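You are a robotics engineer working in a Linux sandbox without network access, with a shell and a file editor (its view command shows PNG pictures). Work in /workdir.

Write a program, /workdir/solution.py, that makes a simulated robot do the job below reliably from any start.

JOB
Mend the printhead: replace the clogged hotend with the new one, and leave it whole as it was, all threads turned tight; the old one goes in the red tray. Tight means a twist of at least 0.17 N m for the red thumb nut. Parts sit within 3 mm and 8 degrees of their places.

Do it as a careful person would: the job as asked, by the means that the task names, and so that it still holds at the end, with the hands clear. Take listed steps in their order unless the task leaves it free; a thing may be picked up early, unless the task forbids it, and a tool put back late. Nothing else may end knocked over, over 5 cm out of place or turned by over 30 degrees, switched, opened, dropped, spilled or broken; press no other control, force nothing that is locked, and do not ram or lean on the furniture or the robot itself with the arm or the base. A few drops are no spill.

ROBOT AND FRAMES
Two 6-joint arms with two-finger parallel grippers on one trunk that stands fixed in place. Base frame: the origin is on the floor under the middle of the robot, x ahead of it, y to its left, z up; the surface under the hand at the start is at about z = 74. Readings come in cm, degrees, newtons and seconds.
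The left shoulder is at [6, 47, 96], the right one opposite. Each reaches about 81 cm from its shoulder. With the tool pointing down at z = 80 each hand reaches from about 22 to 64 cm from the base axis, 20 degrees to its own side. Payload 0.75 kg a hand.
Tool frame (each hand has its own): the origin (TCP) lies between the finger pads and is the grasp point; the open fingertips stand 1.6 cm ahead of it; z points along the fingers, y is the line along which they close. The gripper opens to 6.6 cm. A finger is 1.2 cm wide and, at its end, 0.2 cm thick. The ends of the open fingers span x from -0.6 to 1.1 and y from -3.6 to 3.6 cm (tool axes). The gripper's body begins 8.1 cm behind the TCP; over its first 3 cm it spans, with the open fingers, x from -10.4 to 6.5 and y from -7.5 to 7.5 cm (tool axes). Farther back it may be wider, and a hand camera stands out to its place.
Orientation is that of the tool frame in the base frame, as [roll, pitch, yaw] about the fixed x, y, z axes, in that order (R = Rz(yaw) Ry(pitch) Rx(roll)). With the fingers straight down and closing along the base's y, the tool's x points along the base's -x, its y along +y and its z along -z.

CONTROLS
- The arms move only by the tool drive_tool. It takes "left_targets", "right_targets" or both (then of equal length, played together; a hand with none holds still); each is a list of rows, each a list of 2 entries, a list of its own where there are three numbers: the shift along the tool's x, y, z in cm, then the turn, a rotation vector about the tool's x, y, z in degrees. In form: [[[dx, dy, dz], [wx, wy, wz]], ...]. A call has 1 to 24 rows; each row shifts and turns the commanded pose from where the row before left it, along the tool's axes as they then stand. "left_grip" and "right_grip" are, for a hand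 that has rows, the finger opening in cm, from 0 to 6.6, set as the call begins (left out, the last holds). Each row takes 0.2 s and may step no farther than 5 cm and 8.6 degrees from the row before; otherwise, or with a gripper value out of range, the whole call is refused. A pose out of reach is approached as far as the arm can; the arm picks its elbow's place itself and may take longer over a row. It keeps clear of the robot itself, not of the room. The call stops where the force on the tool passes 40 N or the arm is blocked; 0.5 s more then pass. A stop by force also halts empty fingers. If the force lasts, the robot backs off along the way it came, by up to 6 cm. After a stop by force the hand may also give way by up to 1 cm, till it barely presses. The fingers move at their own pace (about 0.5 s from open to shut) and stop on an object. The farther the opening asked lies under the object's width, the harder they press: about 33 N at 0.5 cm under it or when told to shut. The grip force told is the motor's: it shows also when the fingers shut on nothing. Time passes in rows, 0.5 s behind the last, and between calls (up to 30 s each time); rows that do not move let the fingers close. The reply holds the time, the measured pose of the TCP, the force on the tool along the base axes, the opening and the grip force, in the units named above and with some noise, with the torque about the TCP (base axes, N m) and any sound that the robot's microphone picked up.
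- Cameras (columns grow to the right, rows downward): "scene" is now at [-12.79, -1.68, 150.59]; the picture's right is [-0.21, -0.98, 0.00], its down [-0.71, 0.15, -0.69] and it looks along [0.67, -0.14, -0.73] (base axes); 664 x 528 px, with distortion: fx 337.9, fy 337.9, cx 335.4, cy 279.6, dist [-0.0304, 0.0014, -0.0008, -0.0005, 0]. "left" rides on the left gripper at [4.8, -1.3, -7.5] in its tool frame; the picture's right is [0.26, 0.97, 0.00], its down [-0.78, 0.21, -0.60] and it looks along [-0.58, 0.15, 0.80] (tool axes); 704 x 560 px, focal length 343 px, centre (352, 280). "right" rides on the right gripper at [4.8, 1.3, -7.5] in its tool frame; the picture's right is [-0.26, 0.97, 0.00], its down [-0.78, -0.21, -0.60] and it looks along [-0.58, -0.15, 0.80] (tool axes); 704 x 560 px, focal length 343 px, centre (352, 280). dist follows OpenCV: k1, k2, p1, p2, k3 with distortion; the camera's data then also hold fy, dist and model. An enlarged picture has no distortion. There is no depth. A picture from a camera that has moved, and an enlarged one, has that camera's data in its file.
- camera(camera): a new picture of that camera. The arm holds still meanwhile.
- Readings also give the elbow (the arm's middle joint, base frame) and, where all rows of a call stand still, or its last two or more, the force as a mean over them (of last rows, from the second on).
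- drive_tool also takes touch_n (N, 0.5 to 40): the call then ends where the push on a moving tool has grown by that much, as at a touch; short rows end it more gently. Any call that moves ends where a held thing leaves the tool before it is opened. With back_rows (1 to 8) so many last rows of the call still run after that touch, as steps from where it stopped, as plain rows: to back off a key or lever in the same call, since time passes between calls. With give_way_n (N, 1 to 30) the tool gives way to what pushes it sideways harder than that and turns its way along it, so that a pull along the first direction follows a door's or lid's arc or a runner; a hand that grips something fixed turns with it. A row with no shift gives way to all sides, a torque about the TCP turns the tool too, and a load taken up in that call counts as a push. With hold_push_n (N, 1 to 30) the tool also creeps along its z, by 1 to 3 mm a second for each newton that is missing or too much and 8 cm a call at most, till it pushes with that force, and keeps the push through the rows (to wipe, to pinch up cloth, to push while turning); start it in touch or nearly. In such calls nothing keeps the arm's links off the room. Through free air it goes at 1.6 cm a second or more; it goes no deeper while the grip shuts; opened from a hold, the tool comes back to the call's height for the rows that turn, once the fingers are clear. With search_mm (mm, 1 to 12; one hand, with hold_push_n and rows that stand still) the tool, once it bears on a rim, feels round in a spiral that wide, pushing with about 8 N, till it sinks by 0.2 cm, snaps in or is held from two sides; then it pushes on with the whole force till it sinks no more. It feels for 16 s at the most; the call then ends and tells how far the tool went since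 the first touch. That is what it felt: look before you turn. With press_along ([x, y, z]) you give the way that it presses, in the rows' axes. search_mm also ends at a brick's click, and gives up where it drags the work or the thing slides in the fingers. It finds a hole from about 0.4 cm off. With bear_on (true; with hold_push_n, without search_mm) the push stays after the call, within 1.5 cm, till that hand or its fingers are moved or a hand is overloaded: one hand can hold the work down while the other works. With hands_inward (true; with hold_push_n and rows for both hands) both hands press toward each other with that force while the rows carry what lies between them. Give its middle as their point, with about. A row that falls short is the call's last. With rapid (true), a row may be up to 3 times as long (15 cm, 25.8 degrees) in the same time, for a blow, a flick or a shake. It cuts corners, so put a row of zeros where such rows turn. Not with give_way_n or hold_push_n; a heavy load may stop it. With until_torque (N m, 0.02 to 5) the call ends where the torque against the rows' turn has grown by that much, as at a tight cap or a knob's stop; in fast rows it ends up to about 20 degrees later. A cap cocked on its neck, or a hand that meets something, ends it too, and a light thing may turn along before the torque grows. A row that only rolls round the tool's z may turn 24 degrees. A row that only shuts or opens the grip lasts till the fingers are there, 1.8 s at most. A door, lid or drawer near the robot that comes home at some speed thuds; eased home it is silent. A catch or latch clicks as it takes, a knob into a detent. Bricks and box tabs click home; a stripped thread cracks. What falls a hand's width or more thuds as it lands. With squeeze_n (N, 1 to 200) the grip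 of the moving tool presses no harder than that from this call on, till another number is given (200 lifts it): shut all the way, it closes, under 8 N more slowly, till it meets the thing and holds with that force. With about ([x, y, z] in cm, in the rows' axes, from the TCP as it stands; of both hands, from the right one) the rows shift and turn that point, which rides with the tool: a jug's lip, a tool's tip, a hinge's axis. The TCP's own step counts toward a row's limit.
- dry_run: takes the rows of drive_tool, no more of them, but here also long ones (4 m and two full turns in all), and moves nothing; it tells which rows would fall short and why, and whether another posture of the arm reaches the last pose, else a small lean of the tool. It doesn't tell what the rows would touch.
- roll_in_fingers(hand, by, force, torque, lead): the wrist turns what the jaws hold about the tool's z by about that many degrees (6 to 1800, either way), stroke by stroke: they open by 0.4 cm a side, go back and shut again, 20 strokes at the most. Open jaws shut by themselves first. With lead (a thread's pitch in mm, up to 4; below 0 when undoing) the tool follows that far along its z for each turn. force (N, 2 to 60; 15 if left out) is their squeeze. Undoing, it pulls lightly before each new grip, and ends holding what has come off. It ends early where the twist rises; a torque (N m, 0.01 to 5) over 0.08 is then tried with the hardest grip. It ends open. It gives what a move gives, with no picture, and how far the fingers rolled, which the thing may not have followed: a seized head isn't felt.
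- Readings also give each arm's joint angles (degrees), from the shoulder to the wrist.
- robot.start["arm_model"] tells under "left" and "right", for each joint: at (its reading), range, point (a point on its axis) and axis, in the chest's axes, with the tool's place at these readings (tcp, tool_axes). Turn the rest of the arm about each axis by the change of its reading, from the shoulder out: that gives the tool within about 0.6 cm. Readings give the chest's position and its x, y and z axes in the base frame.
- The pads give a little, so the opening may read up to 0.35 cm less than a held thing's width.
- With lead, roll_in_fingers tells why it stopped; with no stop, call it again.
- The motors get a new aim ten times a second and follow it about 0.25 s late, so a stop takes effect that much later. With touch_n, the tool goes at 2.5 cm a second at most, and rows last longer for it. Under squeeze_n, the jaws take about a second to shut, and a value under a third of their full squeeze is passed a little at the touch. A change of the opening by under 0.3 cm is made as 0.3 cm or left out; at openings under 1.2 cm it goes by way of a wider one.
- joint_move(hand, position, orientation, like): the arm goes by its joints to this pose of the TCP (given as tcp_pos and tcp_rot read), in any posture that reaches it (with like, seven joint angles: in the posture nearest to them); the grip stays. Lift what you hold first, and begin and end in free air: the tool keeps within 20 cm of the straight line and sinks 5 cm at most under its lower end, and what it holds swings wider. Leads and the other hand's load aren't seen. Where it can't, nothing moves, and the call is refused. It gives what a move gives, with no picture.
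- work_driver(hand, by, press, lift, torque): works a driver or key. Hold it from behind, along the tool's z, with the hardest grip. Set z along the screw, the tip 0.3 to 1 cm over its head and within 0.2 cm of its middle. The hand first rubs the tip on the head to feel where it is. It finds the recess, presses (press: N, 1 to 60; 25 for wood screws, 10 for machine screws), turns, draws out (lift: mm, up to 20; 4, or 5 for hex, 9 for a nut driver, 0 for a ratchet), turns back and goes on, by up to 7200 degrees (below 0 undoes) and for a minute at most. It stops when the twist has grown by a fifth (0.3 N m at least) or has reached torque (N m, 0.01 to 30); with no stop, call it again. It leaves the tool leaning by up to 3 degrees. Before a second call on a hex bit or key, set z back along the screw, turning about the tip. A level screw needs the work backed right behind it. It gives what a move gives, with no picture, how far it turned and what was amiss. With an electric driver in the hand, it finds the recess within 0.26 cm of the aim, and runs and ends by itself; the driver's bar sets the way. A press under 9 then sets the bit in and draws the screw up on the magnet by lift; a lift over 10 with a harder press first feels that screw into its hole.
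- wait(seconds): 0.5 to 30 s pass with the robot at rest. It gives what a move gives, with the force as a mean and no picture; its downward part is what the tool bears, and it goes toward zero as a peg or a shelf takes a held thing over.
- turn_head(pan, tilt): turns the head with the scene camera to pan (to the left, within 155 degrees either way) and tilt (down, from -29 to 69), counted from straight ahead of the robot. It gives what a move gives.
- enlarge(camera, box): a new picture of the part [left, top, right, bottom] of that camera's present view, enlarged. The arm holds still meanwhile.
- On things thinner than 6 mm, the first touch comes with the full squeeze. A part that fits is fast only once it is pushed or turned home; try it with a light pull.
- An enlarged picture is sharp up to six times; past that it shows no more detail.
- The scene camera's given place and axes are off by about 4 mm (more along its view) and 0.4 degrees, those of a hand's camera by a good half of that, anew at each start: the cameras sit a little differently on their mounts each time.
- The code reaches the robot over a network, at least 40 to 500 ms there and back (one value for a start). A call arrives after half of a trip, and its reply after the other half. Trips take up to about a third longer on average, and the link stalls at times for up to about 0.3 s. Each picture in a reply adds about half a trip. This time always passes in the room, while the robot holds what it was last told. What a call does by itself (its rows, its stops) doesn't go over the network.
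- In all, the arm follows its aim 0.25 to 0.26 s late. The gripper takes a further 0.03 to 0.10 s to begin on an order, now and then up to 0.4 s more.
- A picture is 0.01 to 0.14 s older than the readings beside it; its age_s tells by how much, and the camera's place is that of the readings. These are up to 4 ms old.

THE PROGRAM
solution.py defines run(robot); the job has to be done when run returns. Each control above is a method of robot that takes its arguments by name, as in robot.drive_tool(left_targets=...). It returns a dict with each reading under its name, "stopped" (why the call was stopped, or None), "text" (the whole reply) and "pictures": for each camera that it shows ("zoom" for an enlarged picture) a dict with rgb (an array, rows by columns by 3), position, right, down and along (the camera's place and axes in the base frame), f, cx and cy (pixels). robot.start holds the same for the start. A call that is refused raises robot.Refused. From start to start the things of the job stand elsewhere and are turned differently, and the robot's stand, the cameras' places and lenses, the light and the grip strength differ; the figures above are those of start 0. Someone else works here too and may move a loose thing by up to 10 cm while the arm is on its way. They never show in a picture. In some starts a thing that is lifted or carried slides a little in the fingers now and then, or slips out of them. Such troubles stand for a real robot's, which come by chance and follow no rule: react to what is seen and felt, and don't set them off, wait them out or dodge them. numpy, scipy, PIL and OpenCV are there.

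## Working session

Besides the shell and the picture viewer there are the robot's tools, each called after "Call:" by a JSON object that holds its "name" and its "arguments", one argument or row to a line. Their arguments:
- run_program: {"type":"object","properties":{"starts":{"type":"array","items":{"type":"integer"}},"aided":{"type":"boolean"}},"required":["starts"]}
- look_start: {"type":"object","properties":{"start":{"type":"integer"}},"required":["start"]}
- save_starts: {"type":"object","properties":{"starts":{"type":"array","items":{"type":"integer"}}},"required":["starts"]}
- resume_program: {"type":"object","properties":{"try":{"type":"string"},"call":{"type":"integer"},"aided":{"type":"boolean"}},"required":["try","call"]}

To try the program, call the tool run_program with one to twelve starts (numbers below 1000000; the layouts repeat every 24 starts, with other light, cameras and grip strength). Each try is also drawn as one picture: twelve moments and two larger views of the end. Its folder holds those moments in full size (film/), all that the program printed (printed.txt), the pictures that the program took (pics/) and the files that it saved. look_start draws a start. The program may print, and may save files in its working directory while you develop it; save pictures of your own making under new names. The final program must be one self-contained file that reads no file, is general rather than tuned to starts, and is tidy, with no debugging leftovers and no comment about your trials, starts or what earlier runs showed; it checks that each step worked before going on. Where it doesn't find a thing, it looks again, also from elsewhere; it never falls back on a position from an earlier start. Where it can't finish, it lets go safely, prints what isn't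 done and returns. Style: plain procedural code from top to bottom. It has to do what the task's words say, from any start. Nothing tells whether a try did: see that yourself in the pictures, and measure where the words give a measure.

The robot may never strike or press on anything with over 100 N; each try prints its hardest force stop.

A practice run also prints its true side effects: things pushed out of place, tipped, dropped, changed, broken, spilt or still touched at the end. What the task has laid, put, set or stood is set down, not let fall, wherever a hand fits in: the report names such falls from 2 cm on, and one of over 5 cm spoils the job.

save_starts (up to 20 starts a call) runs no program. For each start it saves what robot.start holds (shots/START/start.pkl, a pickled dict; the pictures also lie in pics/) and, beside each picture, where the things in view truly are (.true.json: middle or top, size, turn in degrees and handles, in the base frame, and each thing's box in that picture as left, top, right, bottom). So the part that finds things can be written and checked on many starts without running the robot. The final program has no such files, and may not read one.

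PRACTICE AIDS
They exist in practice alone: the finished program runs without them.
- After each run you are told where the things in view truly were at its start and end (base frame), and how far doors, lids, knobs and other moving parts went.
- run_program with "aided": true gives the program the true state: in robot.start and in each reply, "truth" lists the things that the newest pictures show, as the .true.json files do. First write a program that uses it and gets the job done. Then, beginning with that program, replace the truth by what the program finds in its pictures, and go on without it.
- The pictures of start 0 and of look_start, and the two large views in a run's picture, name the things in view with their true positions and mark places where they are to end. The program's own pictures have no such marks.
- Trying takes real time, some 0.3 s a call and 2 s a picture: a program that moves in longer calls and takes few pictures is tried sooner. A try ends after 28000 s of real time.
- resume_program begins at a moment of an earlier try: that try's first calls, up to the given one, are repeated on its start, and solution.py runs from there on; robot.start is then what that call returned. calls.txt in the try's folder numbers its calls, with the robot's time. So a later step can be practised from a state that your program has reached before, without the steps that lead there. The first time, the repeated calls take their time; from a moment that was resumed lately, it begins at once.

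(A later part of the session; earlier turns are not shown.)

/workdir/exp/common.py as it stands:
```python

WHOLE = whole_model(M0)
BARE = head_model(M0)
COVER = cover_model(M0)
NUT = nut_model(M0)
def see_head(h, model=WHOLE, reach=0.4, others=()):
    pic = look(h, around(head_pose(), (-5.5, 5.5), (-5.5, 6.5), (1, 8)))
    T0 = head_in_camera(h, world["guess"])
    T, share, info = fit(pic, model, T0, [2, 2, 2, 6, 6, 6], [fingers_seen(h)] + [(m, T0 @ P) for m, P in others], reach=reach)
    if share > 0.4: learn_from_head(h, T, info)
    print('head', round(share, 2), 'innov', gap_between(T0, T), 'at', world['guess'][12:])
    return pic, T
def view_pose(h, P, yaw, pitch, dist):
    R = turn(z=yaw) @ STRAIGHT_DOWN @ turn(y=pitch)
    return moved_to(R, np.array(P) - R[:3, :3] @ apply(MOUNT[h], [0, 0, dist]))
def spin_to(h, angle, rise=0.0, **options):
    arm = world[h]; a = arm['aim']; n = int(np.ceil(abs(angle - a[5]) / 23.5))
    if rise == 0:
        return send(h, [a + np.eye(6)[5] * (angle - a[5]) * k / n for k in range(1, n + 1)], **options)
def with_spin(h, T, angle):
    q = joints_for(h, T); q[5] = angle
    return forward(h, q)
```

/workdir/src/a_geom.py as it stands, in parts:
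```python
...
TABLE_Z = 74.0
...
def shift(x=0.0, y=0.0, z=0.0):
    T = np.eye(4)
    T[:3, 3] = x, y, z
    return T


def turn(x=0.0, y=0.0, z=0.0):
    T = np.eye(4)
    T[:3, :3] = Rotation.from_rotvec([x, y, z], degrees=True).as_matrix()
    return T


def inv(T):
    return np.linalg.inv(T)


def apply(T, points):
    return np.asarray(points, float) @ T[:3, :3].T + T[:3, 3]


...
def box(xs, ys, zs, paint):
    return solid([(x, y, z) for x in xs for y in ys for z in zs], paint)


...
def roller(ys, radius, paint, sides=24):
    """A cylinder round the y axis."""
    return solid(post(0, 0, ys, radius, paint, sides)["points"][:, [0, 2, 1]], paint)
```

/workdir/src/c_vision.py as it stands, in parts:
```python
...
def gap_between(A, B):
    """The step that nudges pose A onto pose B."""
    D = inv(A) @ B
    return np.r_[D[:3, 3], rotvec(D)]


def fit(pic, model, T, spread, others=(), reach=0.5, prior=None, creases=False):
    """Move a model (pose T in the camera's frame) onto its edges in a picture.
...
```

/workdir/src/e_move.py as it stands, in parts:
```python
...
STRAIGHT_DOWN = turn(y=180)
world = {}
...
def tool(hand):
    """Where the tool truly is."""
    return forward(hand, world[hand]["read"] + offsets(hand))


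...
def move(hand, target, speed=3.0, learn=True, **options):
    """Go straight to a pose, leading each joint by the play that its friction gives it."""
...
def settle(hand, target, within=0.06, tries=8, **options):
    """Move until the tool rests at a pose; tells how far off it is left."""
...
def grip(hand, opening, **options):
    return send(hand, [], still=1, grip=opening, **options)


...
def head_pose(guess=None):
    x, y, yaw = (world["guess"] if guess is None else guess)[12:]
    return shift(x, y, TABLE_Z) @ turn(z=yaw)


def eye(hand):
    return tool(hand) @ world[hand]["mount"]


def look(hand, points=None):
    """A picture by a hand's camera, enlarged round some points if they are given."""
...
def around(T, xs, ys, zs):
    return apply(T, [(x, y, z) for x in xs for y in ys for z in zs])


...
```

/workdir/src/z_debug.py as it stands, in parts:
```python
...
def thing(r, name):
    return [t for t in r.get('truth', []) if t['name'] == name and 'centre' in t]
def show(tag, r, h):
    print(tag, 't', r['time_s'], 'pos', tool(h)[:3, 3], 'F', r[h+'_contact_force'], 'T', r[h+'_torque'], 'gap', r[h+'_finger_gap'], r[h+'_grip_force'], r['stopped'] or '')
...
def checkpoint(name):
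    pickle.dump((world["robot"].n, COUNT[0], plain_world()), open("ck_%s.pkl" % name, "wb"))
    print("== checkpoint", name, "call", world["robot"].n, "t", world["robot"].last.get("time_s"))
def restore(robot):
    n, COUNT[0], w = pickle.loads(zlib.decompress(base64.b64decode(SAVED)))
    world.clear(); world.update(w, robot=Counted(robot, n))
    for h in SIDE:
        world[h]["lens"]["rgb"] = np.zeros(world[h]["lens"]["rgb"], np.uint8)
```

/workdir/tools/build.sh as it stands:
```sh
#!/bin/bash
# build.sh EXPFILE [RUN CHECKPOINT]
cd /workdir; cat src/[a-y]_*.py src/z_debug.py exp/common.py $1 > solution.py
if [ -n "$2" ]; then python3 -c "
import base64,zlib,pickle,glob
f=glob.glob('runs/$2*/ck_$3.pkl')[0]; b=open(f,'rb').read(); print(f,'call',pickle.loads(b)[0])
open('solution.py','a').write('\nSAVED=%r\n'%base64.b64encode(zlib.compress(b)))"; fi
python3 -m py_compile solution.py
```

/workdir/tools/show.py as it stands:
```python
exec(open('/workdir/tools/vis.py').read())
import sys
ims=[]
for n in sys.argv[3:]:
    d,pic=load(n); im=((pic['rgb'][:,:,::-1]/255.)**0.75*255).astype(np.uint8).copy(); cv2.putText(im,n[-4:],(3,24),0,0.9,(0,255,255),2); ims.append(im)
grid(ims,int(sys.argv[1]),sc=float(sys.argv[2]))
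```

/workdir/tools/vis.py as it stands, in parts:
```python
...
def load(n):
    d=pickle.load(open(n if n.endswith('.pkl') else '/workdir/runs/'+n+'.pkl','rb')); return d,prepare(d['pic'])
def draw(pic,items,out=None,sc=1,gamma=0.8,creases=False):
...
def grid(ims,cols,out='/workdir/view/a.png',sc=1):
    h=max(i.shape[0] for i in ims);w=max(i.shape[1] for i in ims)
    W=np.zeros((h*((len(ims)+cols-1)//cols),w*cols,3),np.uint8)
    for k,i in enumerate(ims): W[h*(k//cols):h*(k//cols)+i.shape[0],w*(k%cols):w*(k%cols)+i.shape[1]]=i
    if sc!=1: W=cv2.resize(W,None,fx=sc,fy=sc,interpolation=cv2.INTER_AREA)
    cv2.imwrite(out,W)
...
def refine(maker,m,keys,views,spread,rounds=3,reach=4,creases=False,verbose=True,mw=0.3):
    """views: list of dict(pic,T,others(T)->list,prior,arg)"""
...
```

Call:
{"name": "resume_program", "arguments": {
  "try": "010_start1",
  "call": 70,
  "aided": true
}}

```text
start 1: the program ran to its end; ended at 267 s after 95 calls; force stops 0; side effects: head cover is still touched; picture: runs/011_start1/film.png
truly, at the start (base frame, cm): printhead middle [38.2, 3.9, 77.1], turned -51.0 degrees; new hotend middle [36.0, 35.4, 75.7], turned 39.0 degrees; fan cover middle [38.1, 3.9, 78.1], turned -51.0 degrees; red thumb nut middle [37.4, 7.2, 80.6], turned -51.0 degrees; red thumb nut middle [41.3, 2.4, 80.6], turned -51.0 degrees; clogged hotend middle [37.5, 3.4, 77.4], turned -51.0 degrees; red tray top [44.9, -19.3, 74.4], turned -56.0 degrees; spares board middle [36.3, 33.9, 75.1], turned -101.0 degrees; red tray middle [44.9, -19.3, 75.2], turned -56.0 degrees
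truly, at the end (base frame, cm): printhead middle [38.3, 4.0, 77.1], turned -51.0 degrees; new hotend middle [36.0, 35.4, 75.7], turned 39.0 degrees; fan cover middle [37.9, 4.2, 82.4], turned -51.0 degrees; red thumb nut middle [31.0, 17.1, 75.1], turned 113.0 degrees; red thumb nut middle [37.1, 16.1, 75.1], turned -55.0 degrees; clogged hotend middle [37.5, 3.5, 77.4], turned -52.0 degrees; red tray top [44.9, -19.3, 74.4], turned -56.0 degrees; red tray middle [44.9, -19.3, 75.2], turned -56.0 degrees; spares board middle [36.3, 33.9, 75.1], turned -101.0 degrees; printhead leaflet middle [73.4, 4.4, 87.3], turned -76.0 degrees; orange t-shirt middle [61.1, -52.2, 77.6], its own corners (two of the hem, then the upper outer ends) [[61.5, -60.1, 74.5], [60.7, -52.9, 74.5], [70.9, -47.3, 74.5], [53.4, -57.7, 74.5]], the middle of its top edge [63.3, -43.8, 74.9], 21% lying open; laundry bin middle [62.0, -52.5, 78.2], turned 0.0 degrees
gap 2.27 23.0 
[p021] head 0.85 innov [ 0.03  0.06  0.02  0.23 -0.41  0.21] at [ 38.36   4.08 -51.36]
[([31.0, 17.1, 75.1], 113.0, 0), ([41.2, 2.6, 81.5], 56.0, 0)]
lift t 218.2 pos [41.3   2.51 83.86] F [1.5, -1.9, -3.4] T [-0.16, -0.14, -0.01] gap 2.27 22.3 
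[p022] head 0.82 innov [ 0.02  0.03  0.04  0.17 -0.35  0.04] at [ 38.32   4.12 -51.33]
[([31.0, 17.1, 75.1], 113.0, 0), ([41.2, 2.6, 82.1], 56.0, 0)]
lift t 220.3 pos [41.21  2.61 85.31] F [4.1, -5.4, -4.3] T [-0.1, -0.12, -0.01] gap 2.27 22.7 
[p023] head 0.77 innov [ 0.01  0.   -0.02  0.09 -0.17  0.03] at [ 38.29   4.13 -51.31]
[([31.0, 17.1, 75.1], 113.0, 0), ([41.2, 2.6, 83.7], 56.0, 0)]
  settle 1 [ 0.08 -0.01 -0.22  0.29 -0.07  0.16]
put t 229.6 pos [36.92 16.09 76.8 ] F [-5.8, 6.2, 8.5] T [0.14, 0.29, 0.05] gap 2.27 22.2 
[p024] [p025] [([31.0, 17.1, 75.1], 113.0, 0), ([37.1, 16.1, 75.1], -55.0, 0)]
== checkpoint nuts_off call 142 t 232.4
[p026] head 0.88 innov [-0.1  -0.04 -0.04  0.06 -0.18 -0.07] at [ 38.26   4.14 -51.39]
[p027] head 0.91 innov [ 0.05  0.03  0.06  0.58  0.03 -0.02] at [ 38.19   4.05 -51.29]
[p028] head 0.79 innov [ 0.03 -0.05 -0.14 -0.26 -0.12  0.09] at [ 38.19   4.01 -51.34]
  settle 3 [-0.01  0.05  0.19 -0.33  0.05 -0.21]
[p029] head 0.95 innov [ 0.02  0.02  0.13 -0.01 -0.05 -0.02] at [ 38.2    4.   -51.39]
  settle 2 [ 0.03  0.01  0.04  0.06  0.03 -0.18]
[p030] head 0.89 innov [ 0.05 -0.03  0.01  0.11  0.02 -0.07] at [ 38.19   3.96 -51.41]
== checkpoint at_cover call 156 t 256.6
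grip t 258.5 pos [37.33  3.33 79.54] F [4.8, -5.8, 8.8] T [0.49, 0.16, -0.05] gap 3.46 19.6 
lift t 259.8 pos [37.28  3.35 79.65] F [3.7, -5.6, -5.2] T [-0.23, -0.08, 0.0] gap 3.46 19.3 
[p031] head 0.83 innov [-0.01  0.   -0.05 -0.56  0.3   0.09] at [ 38.2    3.97 -51.39]
[-0.07  0.08 -0.08  0.21 -0.14 -0.21]
lift t 261.8 pos [37.26  3.36 80.38] F [3.4, -4.2, -7.0] T [-0.25, -0.07, -0.05] gap 3.46 20.0 
[p032] head 0.82 innov [-0.03  0.01 -0.02 -0.6   0.29  0.09] at [ 38.2    3.98 -51.37]
[-0.07  0.09 -0.78  0.32 -0.16 -0.11]
lift t 263.9 pos [37.18  3.46 81.92] F [2.3, -3.2, -3.6] T [0.02, -0.07, -0.03] gap 3.46 19.6 
[p033] head 0.83 innov [-0.01 -0.04 -0.03 -0.54  0.44  0.03] at [ 38.19   3.98 -51.38]
[-0.07  0.22 -2.34  0.13 -0.19 -0.18]
lift t 266.2 pos [37.14  3.56 83.79] F [0.3, -0.2, -5.1] T [-0.15, -0.19, 0.03] gap 3.46 19.5 
[p034] head 0.8 innov [-0.04 -0.01 -0.03 -0.43  0.38  0.05] at [ 38.2    3.98 -51.37]
[-0.08  0.33 -4.2   0.07 -0.23 -0.21]
== checkpoint cover_up call 165 t 266.2
```

```bash
cd /workdir && cut -c1-170 runs/011_start1/printed.txt | head -42; python3 tools/show.py 3 0.8 011_start1/p017 011_start1/p024 011_start1/p025 011_start1/p026 011_start1/p027 011_start1/p028 011_start1/p029 011_start1/p030 011_start1/p034
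```

```text
lift t 111.9 pos [37.39  7.45 83.36] F [0.0, -0.8, -5.1] T [-0.17, -0.1, 0.03] gap 2.24 22.2 
[p015] head 0.85 innov [ 0.08 -0.    0.02 -0.14 -0.14  0.02] at [ 38.41   3.99 -51.65]
[([37.2, 7.5, 81.6], -146.0, 1), ([41.3, 2.5, 80.6], -51.0, 0)]
lift t 113.7 pos [37.36  7.47 84.02] F [1.6, -2.6, -4.5] T [-0.12, -0.18, 0.02] gap 2.24 22.3 
[p016] head 0.84 innov [ 0.   -0.01  0.01 -0.09 -0.04  0.02] at [ 38.41   3.99 -51.65]
[([37.2, 7.5, 82.2], -146.0, 1), ([41.3, 2.5, 80.6], -51.0, 0)]
lift t 115.8 pos [37.27  7.64 85.38] F [0.4, 0.2, -5.1] T [-0.12, -0.24, -0.02] gap 2.24 22.2 
[p017] head 0.83 innov [-0.   -0.    0.   -0.02 -0.02  0.  ] at [ 38.41   4.   -51.65]
[([37.1, 7.6, 83.6], -146.0, 1), ([41.3, 2.5, 80.6], -51.0, 0)]
  settle 1 [-0.09 -0.07 -0.05  0.23 -0.13  0.22]
put t 124.5 pos [31.13 17.07 76.92] F [0.0, 1.4, 15.0] T [0.14, 0.22, 0.03] gap 2.24 22.0 
[p018] [p019] [([31.0, 17.1, 75.1], 113.0, 0), ([41.3, 2.5, 80.6], -51.0, 0)]
  settle 1 [ 0.05  0.01  0.17 -0.24  0.17  0.18]
[p020] head 0.87 innov [-0.01  0.04 -0.06 -0.05 -0.03  0.07] at [ 38.4    4.03 -51.47]
  settle 1 [-0.03 -0.07 -0.1   0.15 -0.08  0.12]
turn t 143.7 pos [41.4   2.47 82.51] F [4.9, -6.4, 8.5] T [0.12, 0.26, 0.02] gap 2.21 22.5 
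  settle 1 [0.06 0.02 0.11 0.07 0.06 0.17]
turn t 154.6 pos [41.48  2.52 82.52] F [1.2, -1.0, 0.3] T [0.02, -0.06, -0.02] gap 2.21 22.6 
  settle 3 [ 0.01  0.   -0.03 -0.01  0.   -0.2 ]
turn t 167.1 pos [41.51  2.48 82.65] F [3.4, -3.0, -0.8] T [0.07, 0.14, -0.01] gap 2.21 22.5 
  settle 3 [ 0.01 -0.08 -0.02  0.09  0.02 -0.08]
turn t 179.8 pos [41.46  2.51 82.74] F [1.2, -1.0, 7.7] T [0.03, 0.24, -0.03] gap 2.24 22.8 
  settle 2 [ 0.04 -0.   -0.07 -0.04  0.2   0.05]
turn t 191.8 pos [41.41  2.43 82.97] F [5.3, -5.6, -1.6] T [0.22, 0.18, -0.06] gap 2.24 22.3 
  settle 2 [ 0.06  0.07 -0.14  0.02  0.11  0.11]
turn t 203.3 pos [41.43  2.41 82.96] F [2.6, -1.4, 6.2] T [0.21, 0.27, -0.01] gap 2.24 22.4 
  settle 2 [ 0.03  0.04  0.04 -0.02  0.05  0.1 ]
turn t 215.2 pos [41.44  2.41 83.11] F [1.3, -2.2, -2.3] T [0.1, -0.01, -0.02] gap 2.27 22.9 
== checkpoint b_off call 128 t 215.2
lift t 216.5 pos [41.39  2.48 83.23] F [1.0, -1.1, -4.9] T [-0.15, -0.15, 0.04] gap 2.27 23.0 
[p021] head 0.85 innov [ 0.03  0.06  0.02  0.23 -0.41  0.21] at [ 38.36   4.08 -51.36]
[([31.0, 17.1, 75.1], 113.0, 0), ([41.2, 2.6, 81.5], 56.0, 0)]
lift t 218.2 pos [41.3   2.51 83.86] F [1.5, -1.9, -3.4] T [-0.16, -0.14, -0.01] gap 2.27 22.3 
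[p022] head 0.82 innov [ 0.02  0.03  0.04  0.17 -0.35  0.04] at [ 38.32   4.12 -51.33]
[([31.0, 17.1, 75.1], 113.0, 0), ([41.2, 2.6, 82.1], 56.0, 0)]
lift t 220.3 pos [41.21  2.61 85.31] F [4.1, -5.4, -4.3] T [-0.1, -0.12, -0.01] gap 2.27 22.7 
[p023] head 0.77 innov [ 0.01  0.   -0.02  0.09 -0.17  0.03] at [ 38.29   4.13 -51.31]
[([31.0, 17.1, 75.1], 113.0, 0), ([41.2, 2.6, 83.7], 56.0, 0)]
  settle 1 [ 0.08 -0.01 -0.22  0.29 -0.07  0.16]
put t 229.6 pos [36.92 16.09 76.8 ] F [-5.8, 6.2, 8.5] T [0.14, 0.29, 0.05] gap 2.27 22.2 
[p024] [p025] [([31.0, 17.1, 75.1], 113.0, 0), ([37.1, 16.1, 75.1], -55.0, 0)]
== checkpoint nuts_off call 142 t 232.4
```

View /workdir/view/a.png

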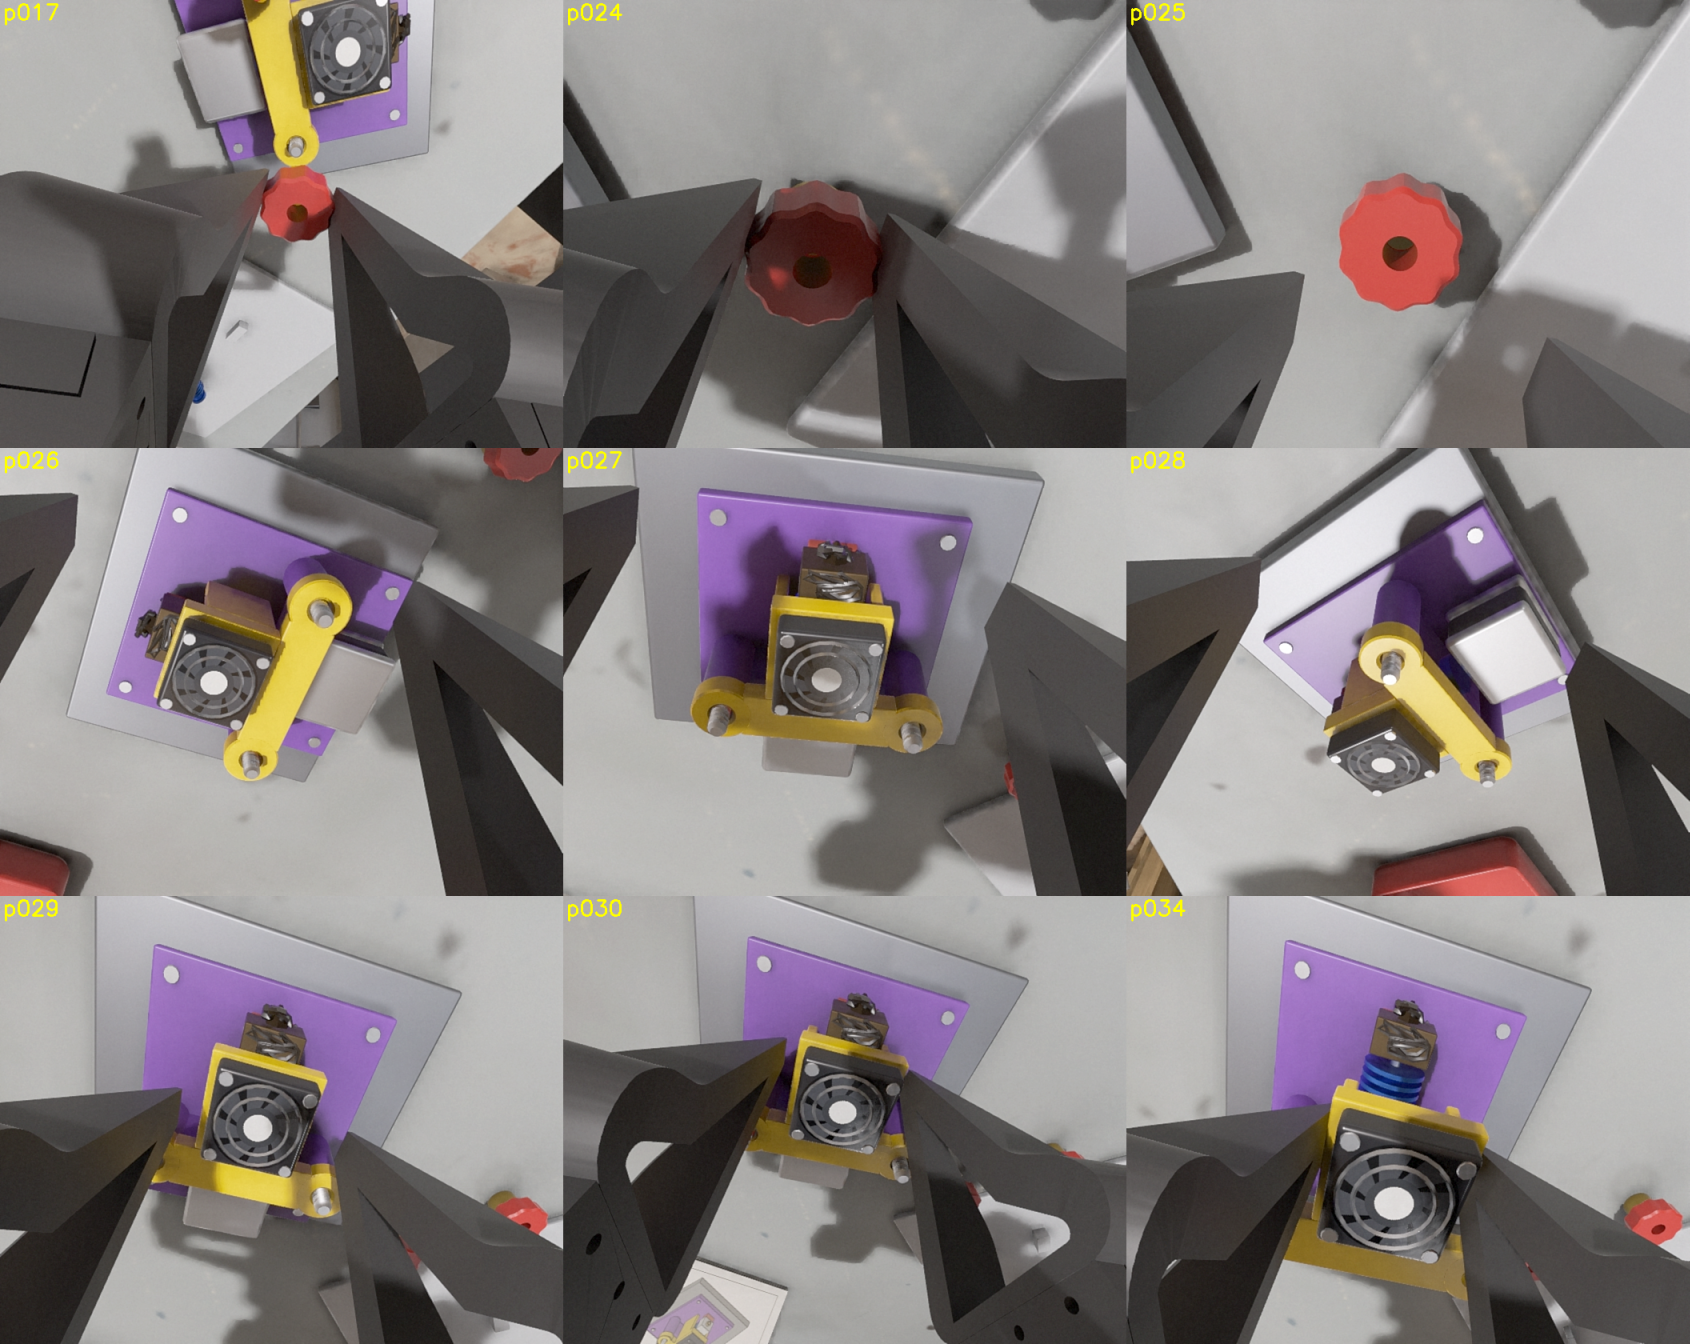

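```bash
cd /workdir && cat > exp/e9.py <<'EOF'
def tr(n): return [(t['centre'], t['yaw'], t['tilt']) for t in thing(world['robot'].last, n)]
def up(h, dz, **k): return move(h, shift(z=dz) @ tool(h), **k)
def run(robot):
    restore(robot); h = 'left'
    up(h, 4)
    T = shift(47, 15, TABLE_Z + 5.6 - 1.85) @ turn(z=20) @ STRAIGHT_DOWN
    move(h, shift(z=10) @ T); settle(h, shift(z=1.5) @ T, within=0.15)
    r = move(h, shift(z=-0.3) @ T, speed=0.4, learn=False); show('put', r, h)
    grip(h, 4.8); up(h, 6); grip(h, 6.6)
    look(h, around(shift(47, 15, TABLE_Z), (-5, 5), (-5, 5), (0, 5))); print(tr('fan cover'))
    checkpoint('cover_off')
    P = apply(head_pose(), [0, 0, 4])
    views = ((-45, 10), (30, 0), (-100, -10), (110, -10), (170, -15))
    for yaw, pitch in views:
        move(h, view_pose(h, P, yaw, pitch, 18)); see_head(h, BARE)
    C = lambda z: head_pose() @ shift(0, -0.8, z) @ turn(z=90) @ STRAIGHT_DOWN
    settle(h, C(9), grip=3.6); see_head(h, BARE)
    settle(h, C(4.2), speed=0.7); see_head(h, BARE)
    checkpoint('at_hotend')
    r = grip(h, 0, squeeze_n=20); show('grip', r, h)
    for z in (4.7, 5.7, 7, 9):
        r = move(h, C(z), speed=0.4); show('lift', r, h); see_head(h, BARE); print(gap_between(C(4.2), tool(h)), tr('clogged hotend'), tr('printhead'))
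    checkpoint('hotend_up')
    up(h, 3)
    T = shift(31, -7, TABLE_Z + 1.1 + 0.8) @ turn(z=20) @ STRAIGHT_DOWN
    move(h, shift(z=10) @ T); settle(h, shift(z=1.5) @ T, within=0.15)
    r = move(h, shift(z=-0.3) @ T, speed=0.4, learn=False); show('put', r, h)
    grip(h, 3.6); up(h, 5); grip(h, 6.6)
    look(h, around(shift(31, -7, TABLE_Z), (-4, 4), (-4, 4), (0, 3))); print(tr('clogged hotend'))
    up(h, 6)
    checkpoint('hotend_off')
    for yaw, pitch in views:
        move(h, view_pose(h, P, yaw, pitch, 18)); see_head(h, BARE)
    t = thing(robot.camera(camera='scene'), 'new hotend')[0]; print(t)
    for yaw, pitch in ((120, 10), (40, 0), (-40, 0), (-100, 10)):
        move(h, view_pose(h, t['centre'], yaw, pitch, 17)); look(h, around(shift(*t['centre']), (-3.5, 3.5), (-3.5, 3.5), (-1, 1)))
    checkpoint('seen_new')
EOF
tools/build.sh exp/e9.py 011 cover_up
```

```text
runs/011_start1/ck_cover_up.pkl call 165
```

Call:
{"name": "resume_program", "arguments": {
  "try": "011_start1",
  "call": 165,
  "aided": true
}}

```text
start 1: the program ran to its end; ended at 403 s after 71 calls; force stops 0; side effects: none; picture: runs/012_start1/film.png
truly, at the start (base frame, cm): printhead middle [38.2, 3.9, 77.1], turned -51.0 degrees; new hotend middle [36.0, 35.4, 75.7], turned 39.0 degrees; fan cover middle [38.1, 3.9, 78.1], turned -51.0 degrees; red thumb nut middle [37.4, 7.2, 80.6], turned -51.0 degrees; red thumb nut middle [41.3, 2.4, 80.6], turned -51.0 degrees; clogged hotend middle [37.5, 3.4, 77.4], turned -51.0 degrees; red tray top [44.9, -19.3, 74.4], turned -56.0 degrees; spares board middle [36.3, 33.9, 75.1], turned -101.0 degrees; red tray middle [44.9, -19.3, 75.2], turned -56.0 degrees
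truly, at the end (base frame, cm): printhead middle [38.3, 4.0, 77.1], turned -51.0 degrees; new hotend middle [36.0, 35.4, 75.7], turned 39.0 degrees; fan cover middle [47.9, 15.4, 76.3], turned -70.0 degrees; red thumb nut middle [31.0, 17.1, 75.1], turned 113.0 degrees; red thumb nut middle [37.1, 16.1, 75.1], turned -55.0 degrees; clogged hotend middle [31.0, -7.3, 75.1], turned -70.0 degrees; red tray top [44.9, -19.3, 74.4], turned -56.0 degrees; spares board middle [36.3, 33.9, 75.1], turned -101.0 degrees; red tray middle [44.9, -19.3, 75.2], turned -56.0 degrees; orange t-shirt middle [61.1, -52.2, 77.6], its own corners (two of the hem, then the upper outer ends) [[61.5, -60.1, 74.5], [60.7, -52.9, 74.5], [70.9, -47.3, 74.5], [53.4, -57.7, 74.5]], the middle of its top edge [63.3, -43.8, 74.9], 21% lying open; laundry bin middle [62.0, -52.5, 78.2], turned 0.0 degrees
07  0.02 -0.06 -0.37 -0.11  0.1 ] at [ 38.32   3.95 -51.35]
  settle 3 [ 0.07  0.02  0.02  0.34 -0.08  0.33]
[p041] head 0.99 innov [ 0.08 -0.09  0.04  0.01  0.17 -0.08] at [ 38.28   3.93 -51.31]
  settle 3 [-0.04 -0.01  0.17 -0.03 -0.01 -0.25]
[p042] head 0.95 innov [ 0.   -0.06 -0.   -0.12  0.33 -0.01] at [ 38.27   3.91 -51.32]
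== checkpoint at_hotend call 195 t 326.3
grip t 328.2 pos [37.72  3.45 78.02] F [-7.1, 9.3, 1.3] T [-0.18, -0.1, 0.0] gap 2.08 18.9 
lift t 329.5 pos [37.69  3.5  78.37] F [1.3, -1.4, -4.9] T [-0.22, -0.09, -0.01] gap 2.08 19.2 
[p043] head 0.98 innov [ 0.02  0.01 -0.04 -0.35  0.23  0.02] at [ 38.29   3.91 -51.33]
[-0.09  0.06 -0.2  -0.35 -0.16  0.3 ] [([37.5, 3.5, 77.8], -51.0, 0)] [([38.3, 4.0, 77.1], -51.0, 0)]
lift t 331.6 pos [37.53  3.44 79.46] F [3.6, -4.5, -5.4] T [-0.13, -0.17, -0.06] gap 2.08 18.5 
[p044] head 0.99 innov [-0.02 -0.   -0.02 -0.35  0.33  0.02] at [ 38.29   3.92 -51.34]
[ 0.07  0.1  -1.29 -0.25  0.07 -0.22] [([37.4, 3.4, 78.8], -51.0, 0)] [([38.3, 4.0, 77.1], -51.0, 0)]
lift t 333.7 pos [37.79  3.27 81.28] F [1.2, -2.7, -3.8] T [-0.22, -0.07, 0.08] gap 2.08 19.6 
[p045] head 0.97 innov [-0.01  0.02 -0.   -0.16  0.15  0.01] at [ 38.29   3.92 -51.34]
[-0.04 -0.18 -3.07  0.42 -0.22  0.17] [([37.6, 3.3, 80.6], -51.0, 1)] [([38.3, 4.0, 77.1], -51.0, 0)]
lift t 336.0 pos [37.55  3.58 82.77] F [0.7, -0.2, -4.7] T [-0.14, -0.18, -0.05] gap 2.08 19.3 
[p046] head 0.97 innov [ 0.   -0.01 -0.01 -0.25  0.23  0.05] at [ 38.3    3.93 -51.33]
[-0.02  0.2  -4.55 -0.52 -0.17  0.2 ] [([37.3, 3.5, 82.1], -51.0, 0)] [([38.3, 4.0, 77.1], -51.0, 0)]
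== checkpoint hotend_up call 204 t 336.0
  settle 2 [-0.03 -0.15 -0.01  0.34 -0.04 -0.38]
put t 343.9 pos [30.96 -6.99 75.85] F [-4.2, 9.1, 6.4] T [0.26, 0.02, 0.01] gap 2.08 18.9 
[p047] [([31.0, -7.3, 75.1], -70.0, 18)]
== checkpoint hotend_off call 214 t 349.4
[p048] head 0.92 innov [-0.06  0.07  0.07  0.14  0.38 -0.04] at [ 38.3    3.92 -51.44]
[p049] head 0.87 innov [ 0.03 -0.05  0.   -0.25  0.13  0.07] at [ 38.33   3.91 -51.44]
[p050] head 0.9 innov [-0.07  0.03 -0.09 -0.2   0.09 -0.1 ] at [ 38.34   3.92 -51.48]
[p051] head 0.93 innov [ 0.04 -0.02  0.01 -0.22 -0.13  0.2 ] at [ 38.34   3.91 -51.42]
[p052] head 0.95 innov [-0.03  0.02 -0.02 -0.23 -0.1   0.09] at [ 38.34   3.93 -51.31]
{'name': 'new hotend', 'centre': [36.0, 35.4, 75.7], 'size': [2.2, 6.1, 2.2], 'yaw': 39.0, 'tilt': 0, 'foot_top_z': [74.6, 76.8]}
[p053] [p054] [p055] [p056] == checkpoint seen_new call 235 t 402.8
```

```bash
cd /workdir && cut -c1-170 runs/012_start1/printed.txt | head -8; python3 tools/show.py 3 0.8 012_start1/p035 012_start1/p036 012_start1/p037 012_start1/p038 012_start1/p039 012_start1/p040 012_start1/p042 012_start1/p046 012_start1/p047; cp view/a.png view/b.png;  python3 tools/show.py 3 0.8 012_start1/p048 012_start1/p049 012_start1/p050 012_start1/p051 012_start1/p052 012_start1/p053 012_start1/p054 012_start1/p055 012_start1/p056
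```

```text
  settle 2 [ 0.03 -0.1   0.05  0.12 -0.07  0.26]
put t 274.5 pos [46.95 15.   77.66] F [-1.6, -0.2, 6.1] T [0.12, 0.21, -0.03] gap 3.46 20.1 
[p035] [([47.9, 15.4, 76.3], -70.0, 0)]
== checkpoint cover_off call 174 t 278.0
[p036] head 0.86 innov [-0.02  0.    0.05 -0.19  0.29 -0.08] at [ 38.2    3.98 -51.41]
[p037] head 0.88 innov [ 0.02 -0.01 -0.02 -0.3   0.46  0.09] at [ 38.27   3.95 -51.4 ]
[p038] head 0.83 innov [-0.07  0.03 -0.08 -0.29  0.21 -0.1 ] at [ 38.29   3.95 -51.5 ]
[p039] head 0.91 innov [ 0.06 -0.02  0.05 -0.32 -0.07  0.16] at [ 38.32   3.91 -51.49]
```

View /workdir/view/b.png

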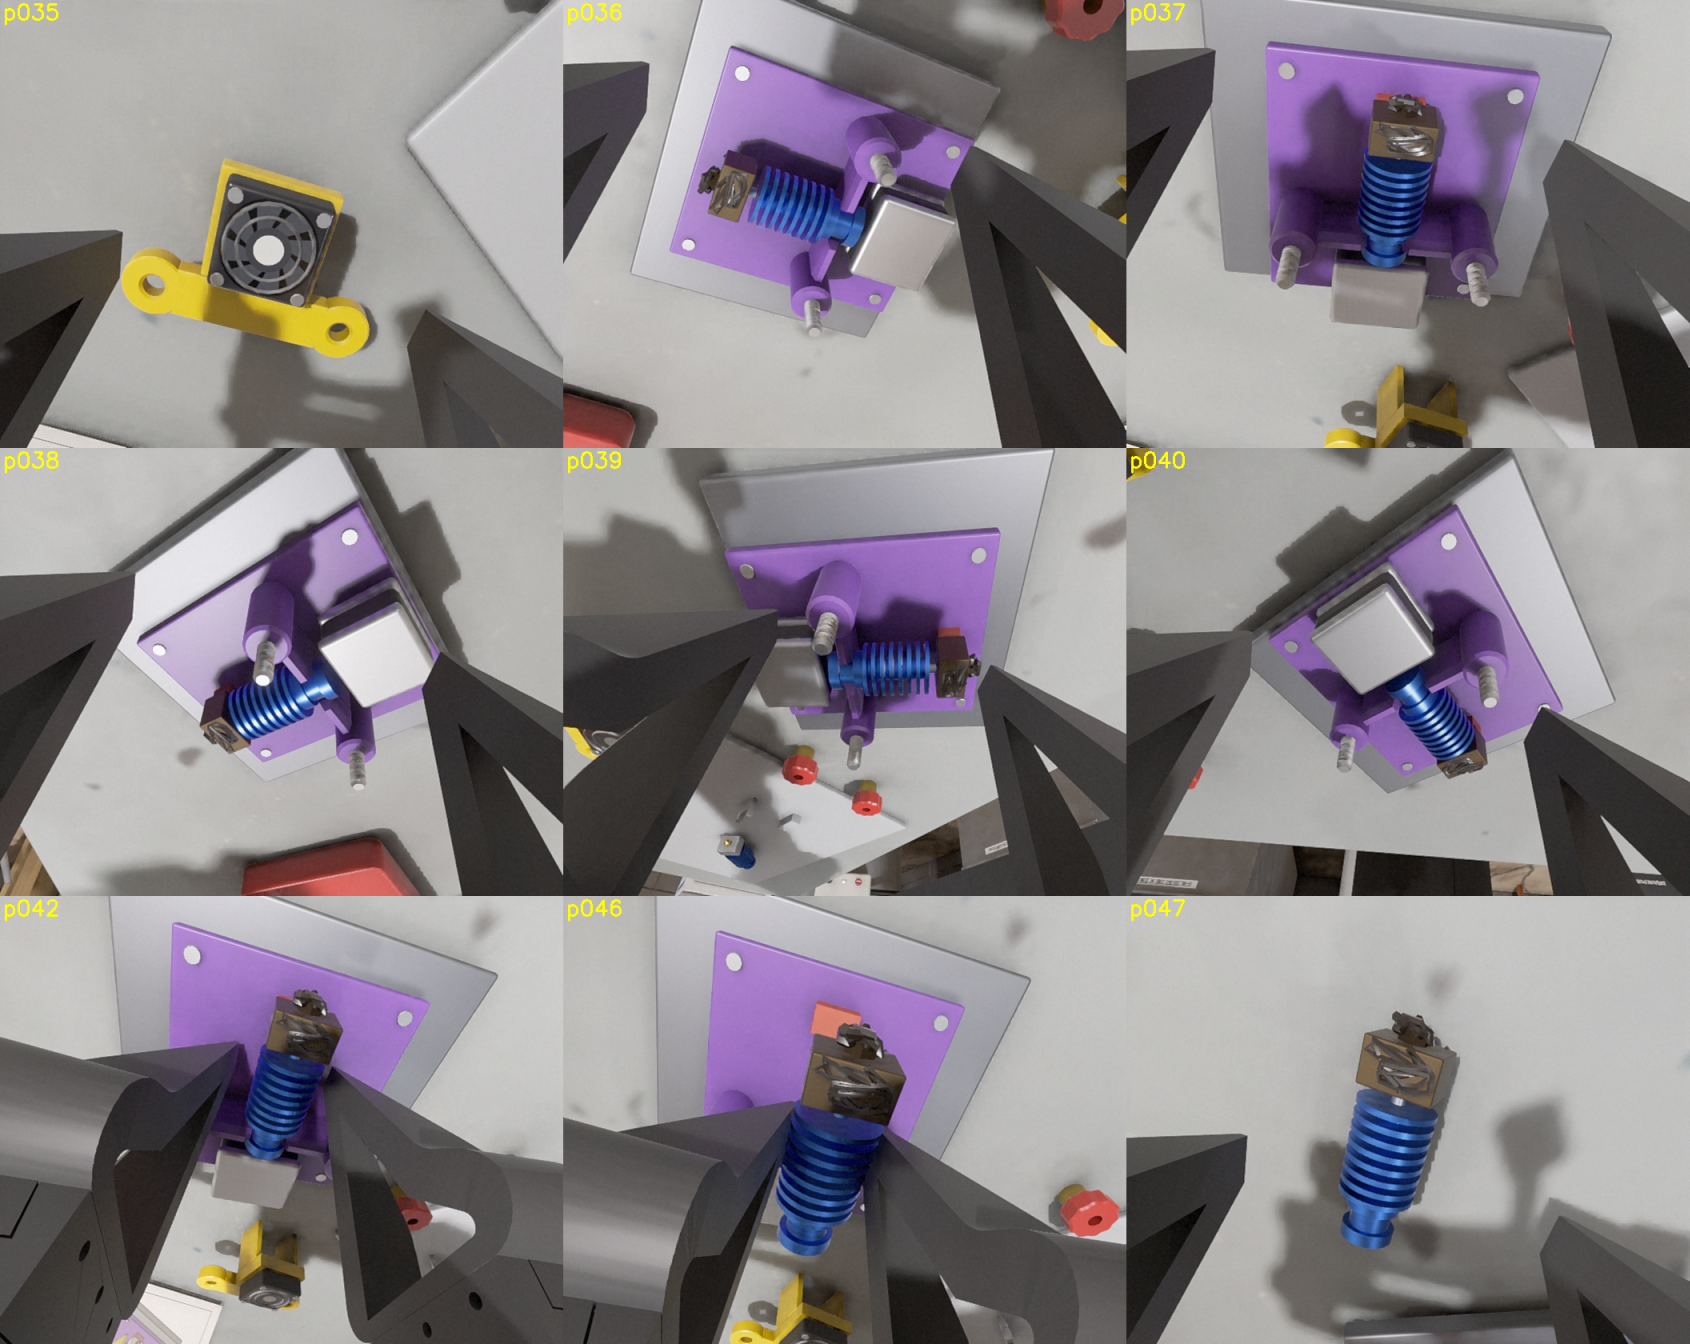

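View /workdir/view/a.png

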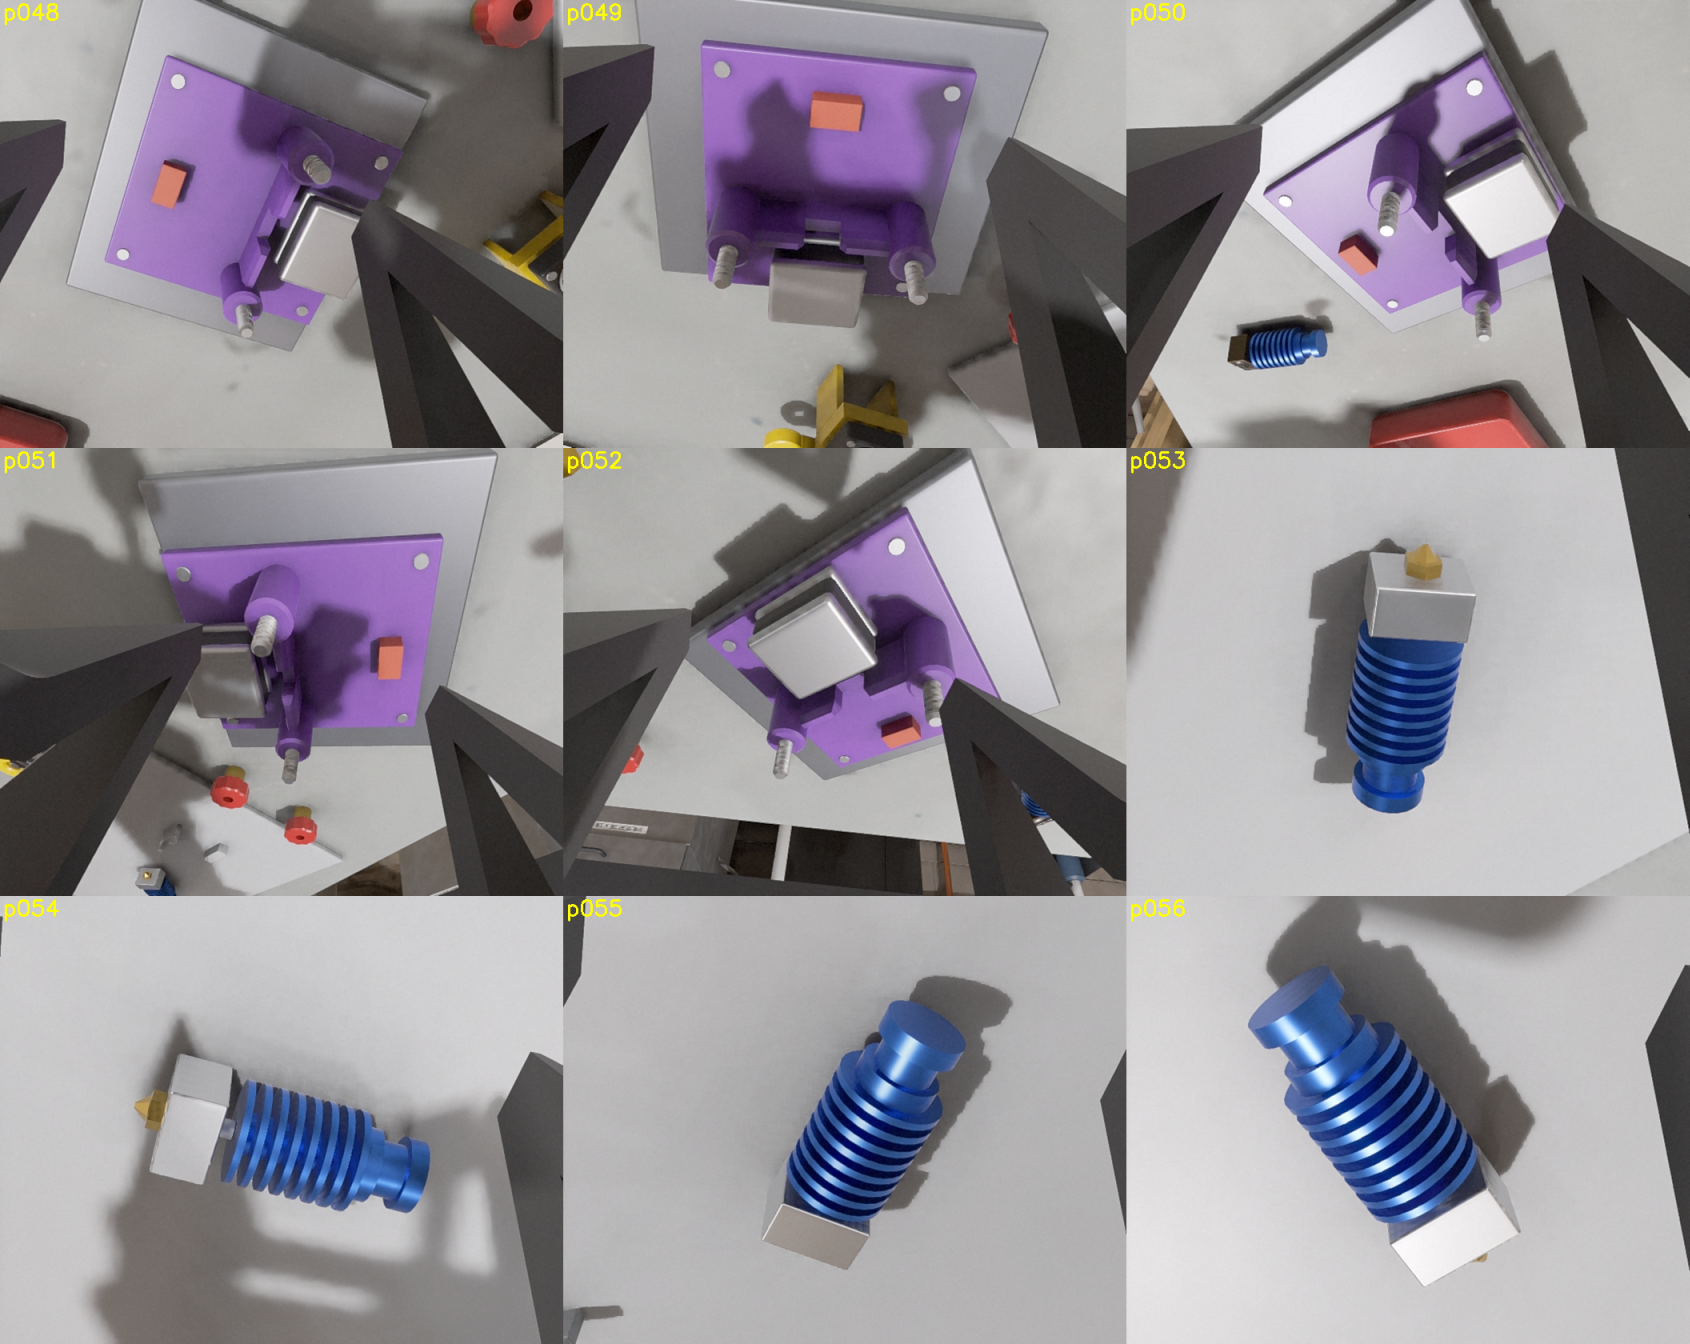

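```bash
cd /workdir && cat >> src/b_models.py <<'EOF'


def hotend_model(m):
    return [roller((m['f0'], m['f1']), m['fr'], "blue"), roller((m['f1'], m['g0']), m['cr'], "blue"), roller((m['g0'], m['g1']), m['gr'], "blue"),
            roller((m['g1'], m['top']), m['cr'], "blue"), box((-m['bx'], m['bx']), (m['b0'], m['b1']), (-m['bz'], m['bz']), "plain"),
            roller((m['b0'] - 0.6, m['b0']), 0.42, "unsure", 8), roller((m['b1'], m['f0']), 0.5, "unsure", 8)]

H0 = dict(f0=-1.0, f1=1.55, fr=1.1, g0=2.0, g1=2.65, gr=0.6, cr=0.8, top=3.05, bx=1.0, bz=0.8, b0=-2.45, b1=-1.3)
EOF
cat > tools/t5.py <<'EOF'
exec(open('/workdir/tools/vis.py').read())
def setw(d): world.clear(); world.update(d['world'])
views=[]
for n in (53,54,55,56):
    d,pic=load('012_start1/p%03d'%n); setw(d)
    T=inv(eye('left'))@shift(36,35.4,75.7)@turn(z=39)
    T,sh,_=fit(pic,hotend_model(H0),T,[1,1,0.3,2,2,5],reach=0.6,creases=True); print(sh,gap_between(shift(36,35.4,75.7)@turn(z=39),eye('left')@T))
    views.append(dict(pic=pic,T=T))
m=refine(hotend_model,H0,[k for k in H0 if k not in('top',)],views,[1,1,1,5,5,5],rounds=5,reach=8,creases=True,mw=0.1)
m=refine(hotend_model,m,[k for k in H0 if k not in('top','fr')],views,[1,1,1,5,5,5],rounds=4,creases=True,mw=0.1)
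for n,v in zip((53,54,55,56),views):
    d,pic=load('012_start1/p%03d'%n); setw(d); print(gap_between(shift(36,35.4,75.7)@turn(z=39),eye('left')@v['T']))
grid([draw(v['pic'],[(hotend_model(m),v['T'],[])],creases=True) for v in views],2)
EOF
python3 tools/t5.py
```

```text
0.7441860465116279 [ 0.01 -0.02 -0.25  0.2  -0.15 -0.41]
0.6989247311827957 [ 0.02 -0.24 -0.08  0.59 -0.11 -0.3 ]
0.7 [ 0.03 -0.17 -0.11  0.48  0.44  0.1 ]
0.7340425531914894 [ 0.04 -0.21 -0.17  0.39  0.63 -0.38]
med 0.39 share 0.88 f0=-1.006(44) f1=1.644(17) fr=1.085(12) g0=2.046(14) g1=2.647(14) gr=0.597(9) cr=0.795(9) bx=0.975(10) bz=0.800(14) b0=-2.448(59) b1=-1.346(47)
med 0.34 share 0.89 f0=-0.987(18) f1=1.646(8) g0=2.049(10) g1=2.644(16) gr=0.595(8) cr=0.793(5) bx=0.973(4) bz=0.805(12) b0=-2.420(20) b1=-1.334(14)
[ 0.08 -0.24  0.06 -0.75 -0.15 -0.15]
[ 0.02 -0.22 -0.11  0.08 -0.21 -0.76]
[ 0.05 -0.25 -0.26 -2.22  1.09 -1.04]
[ 0.05 -0.19 -0.09  0.15 -1.4  -0.37]
```

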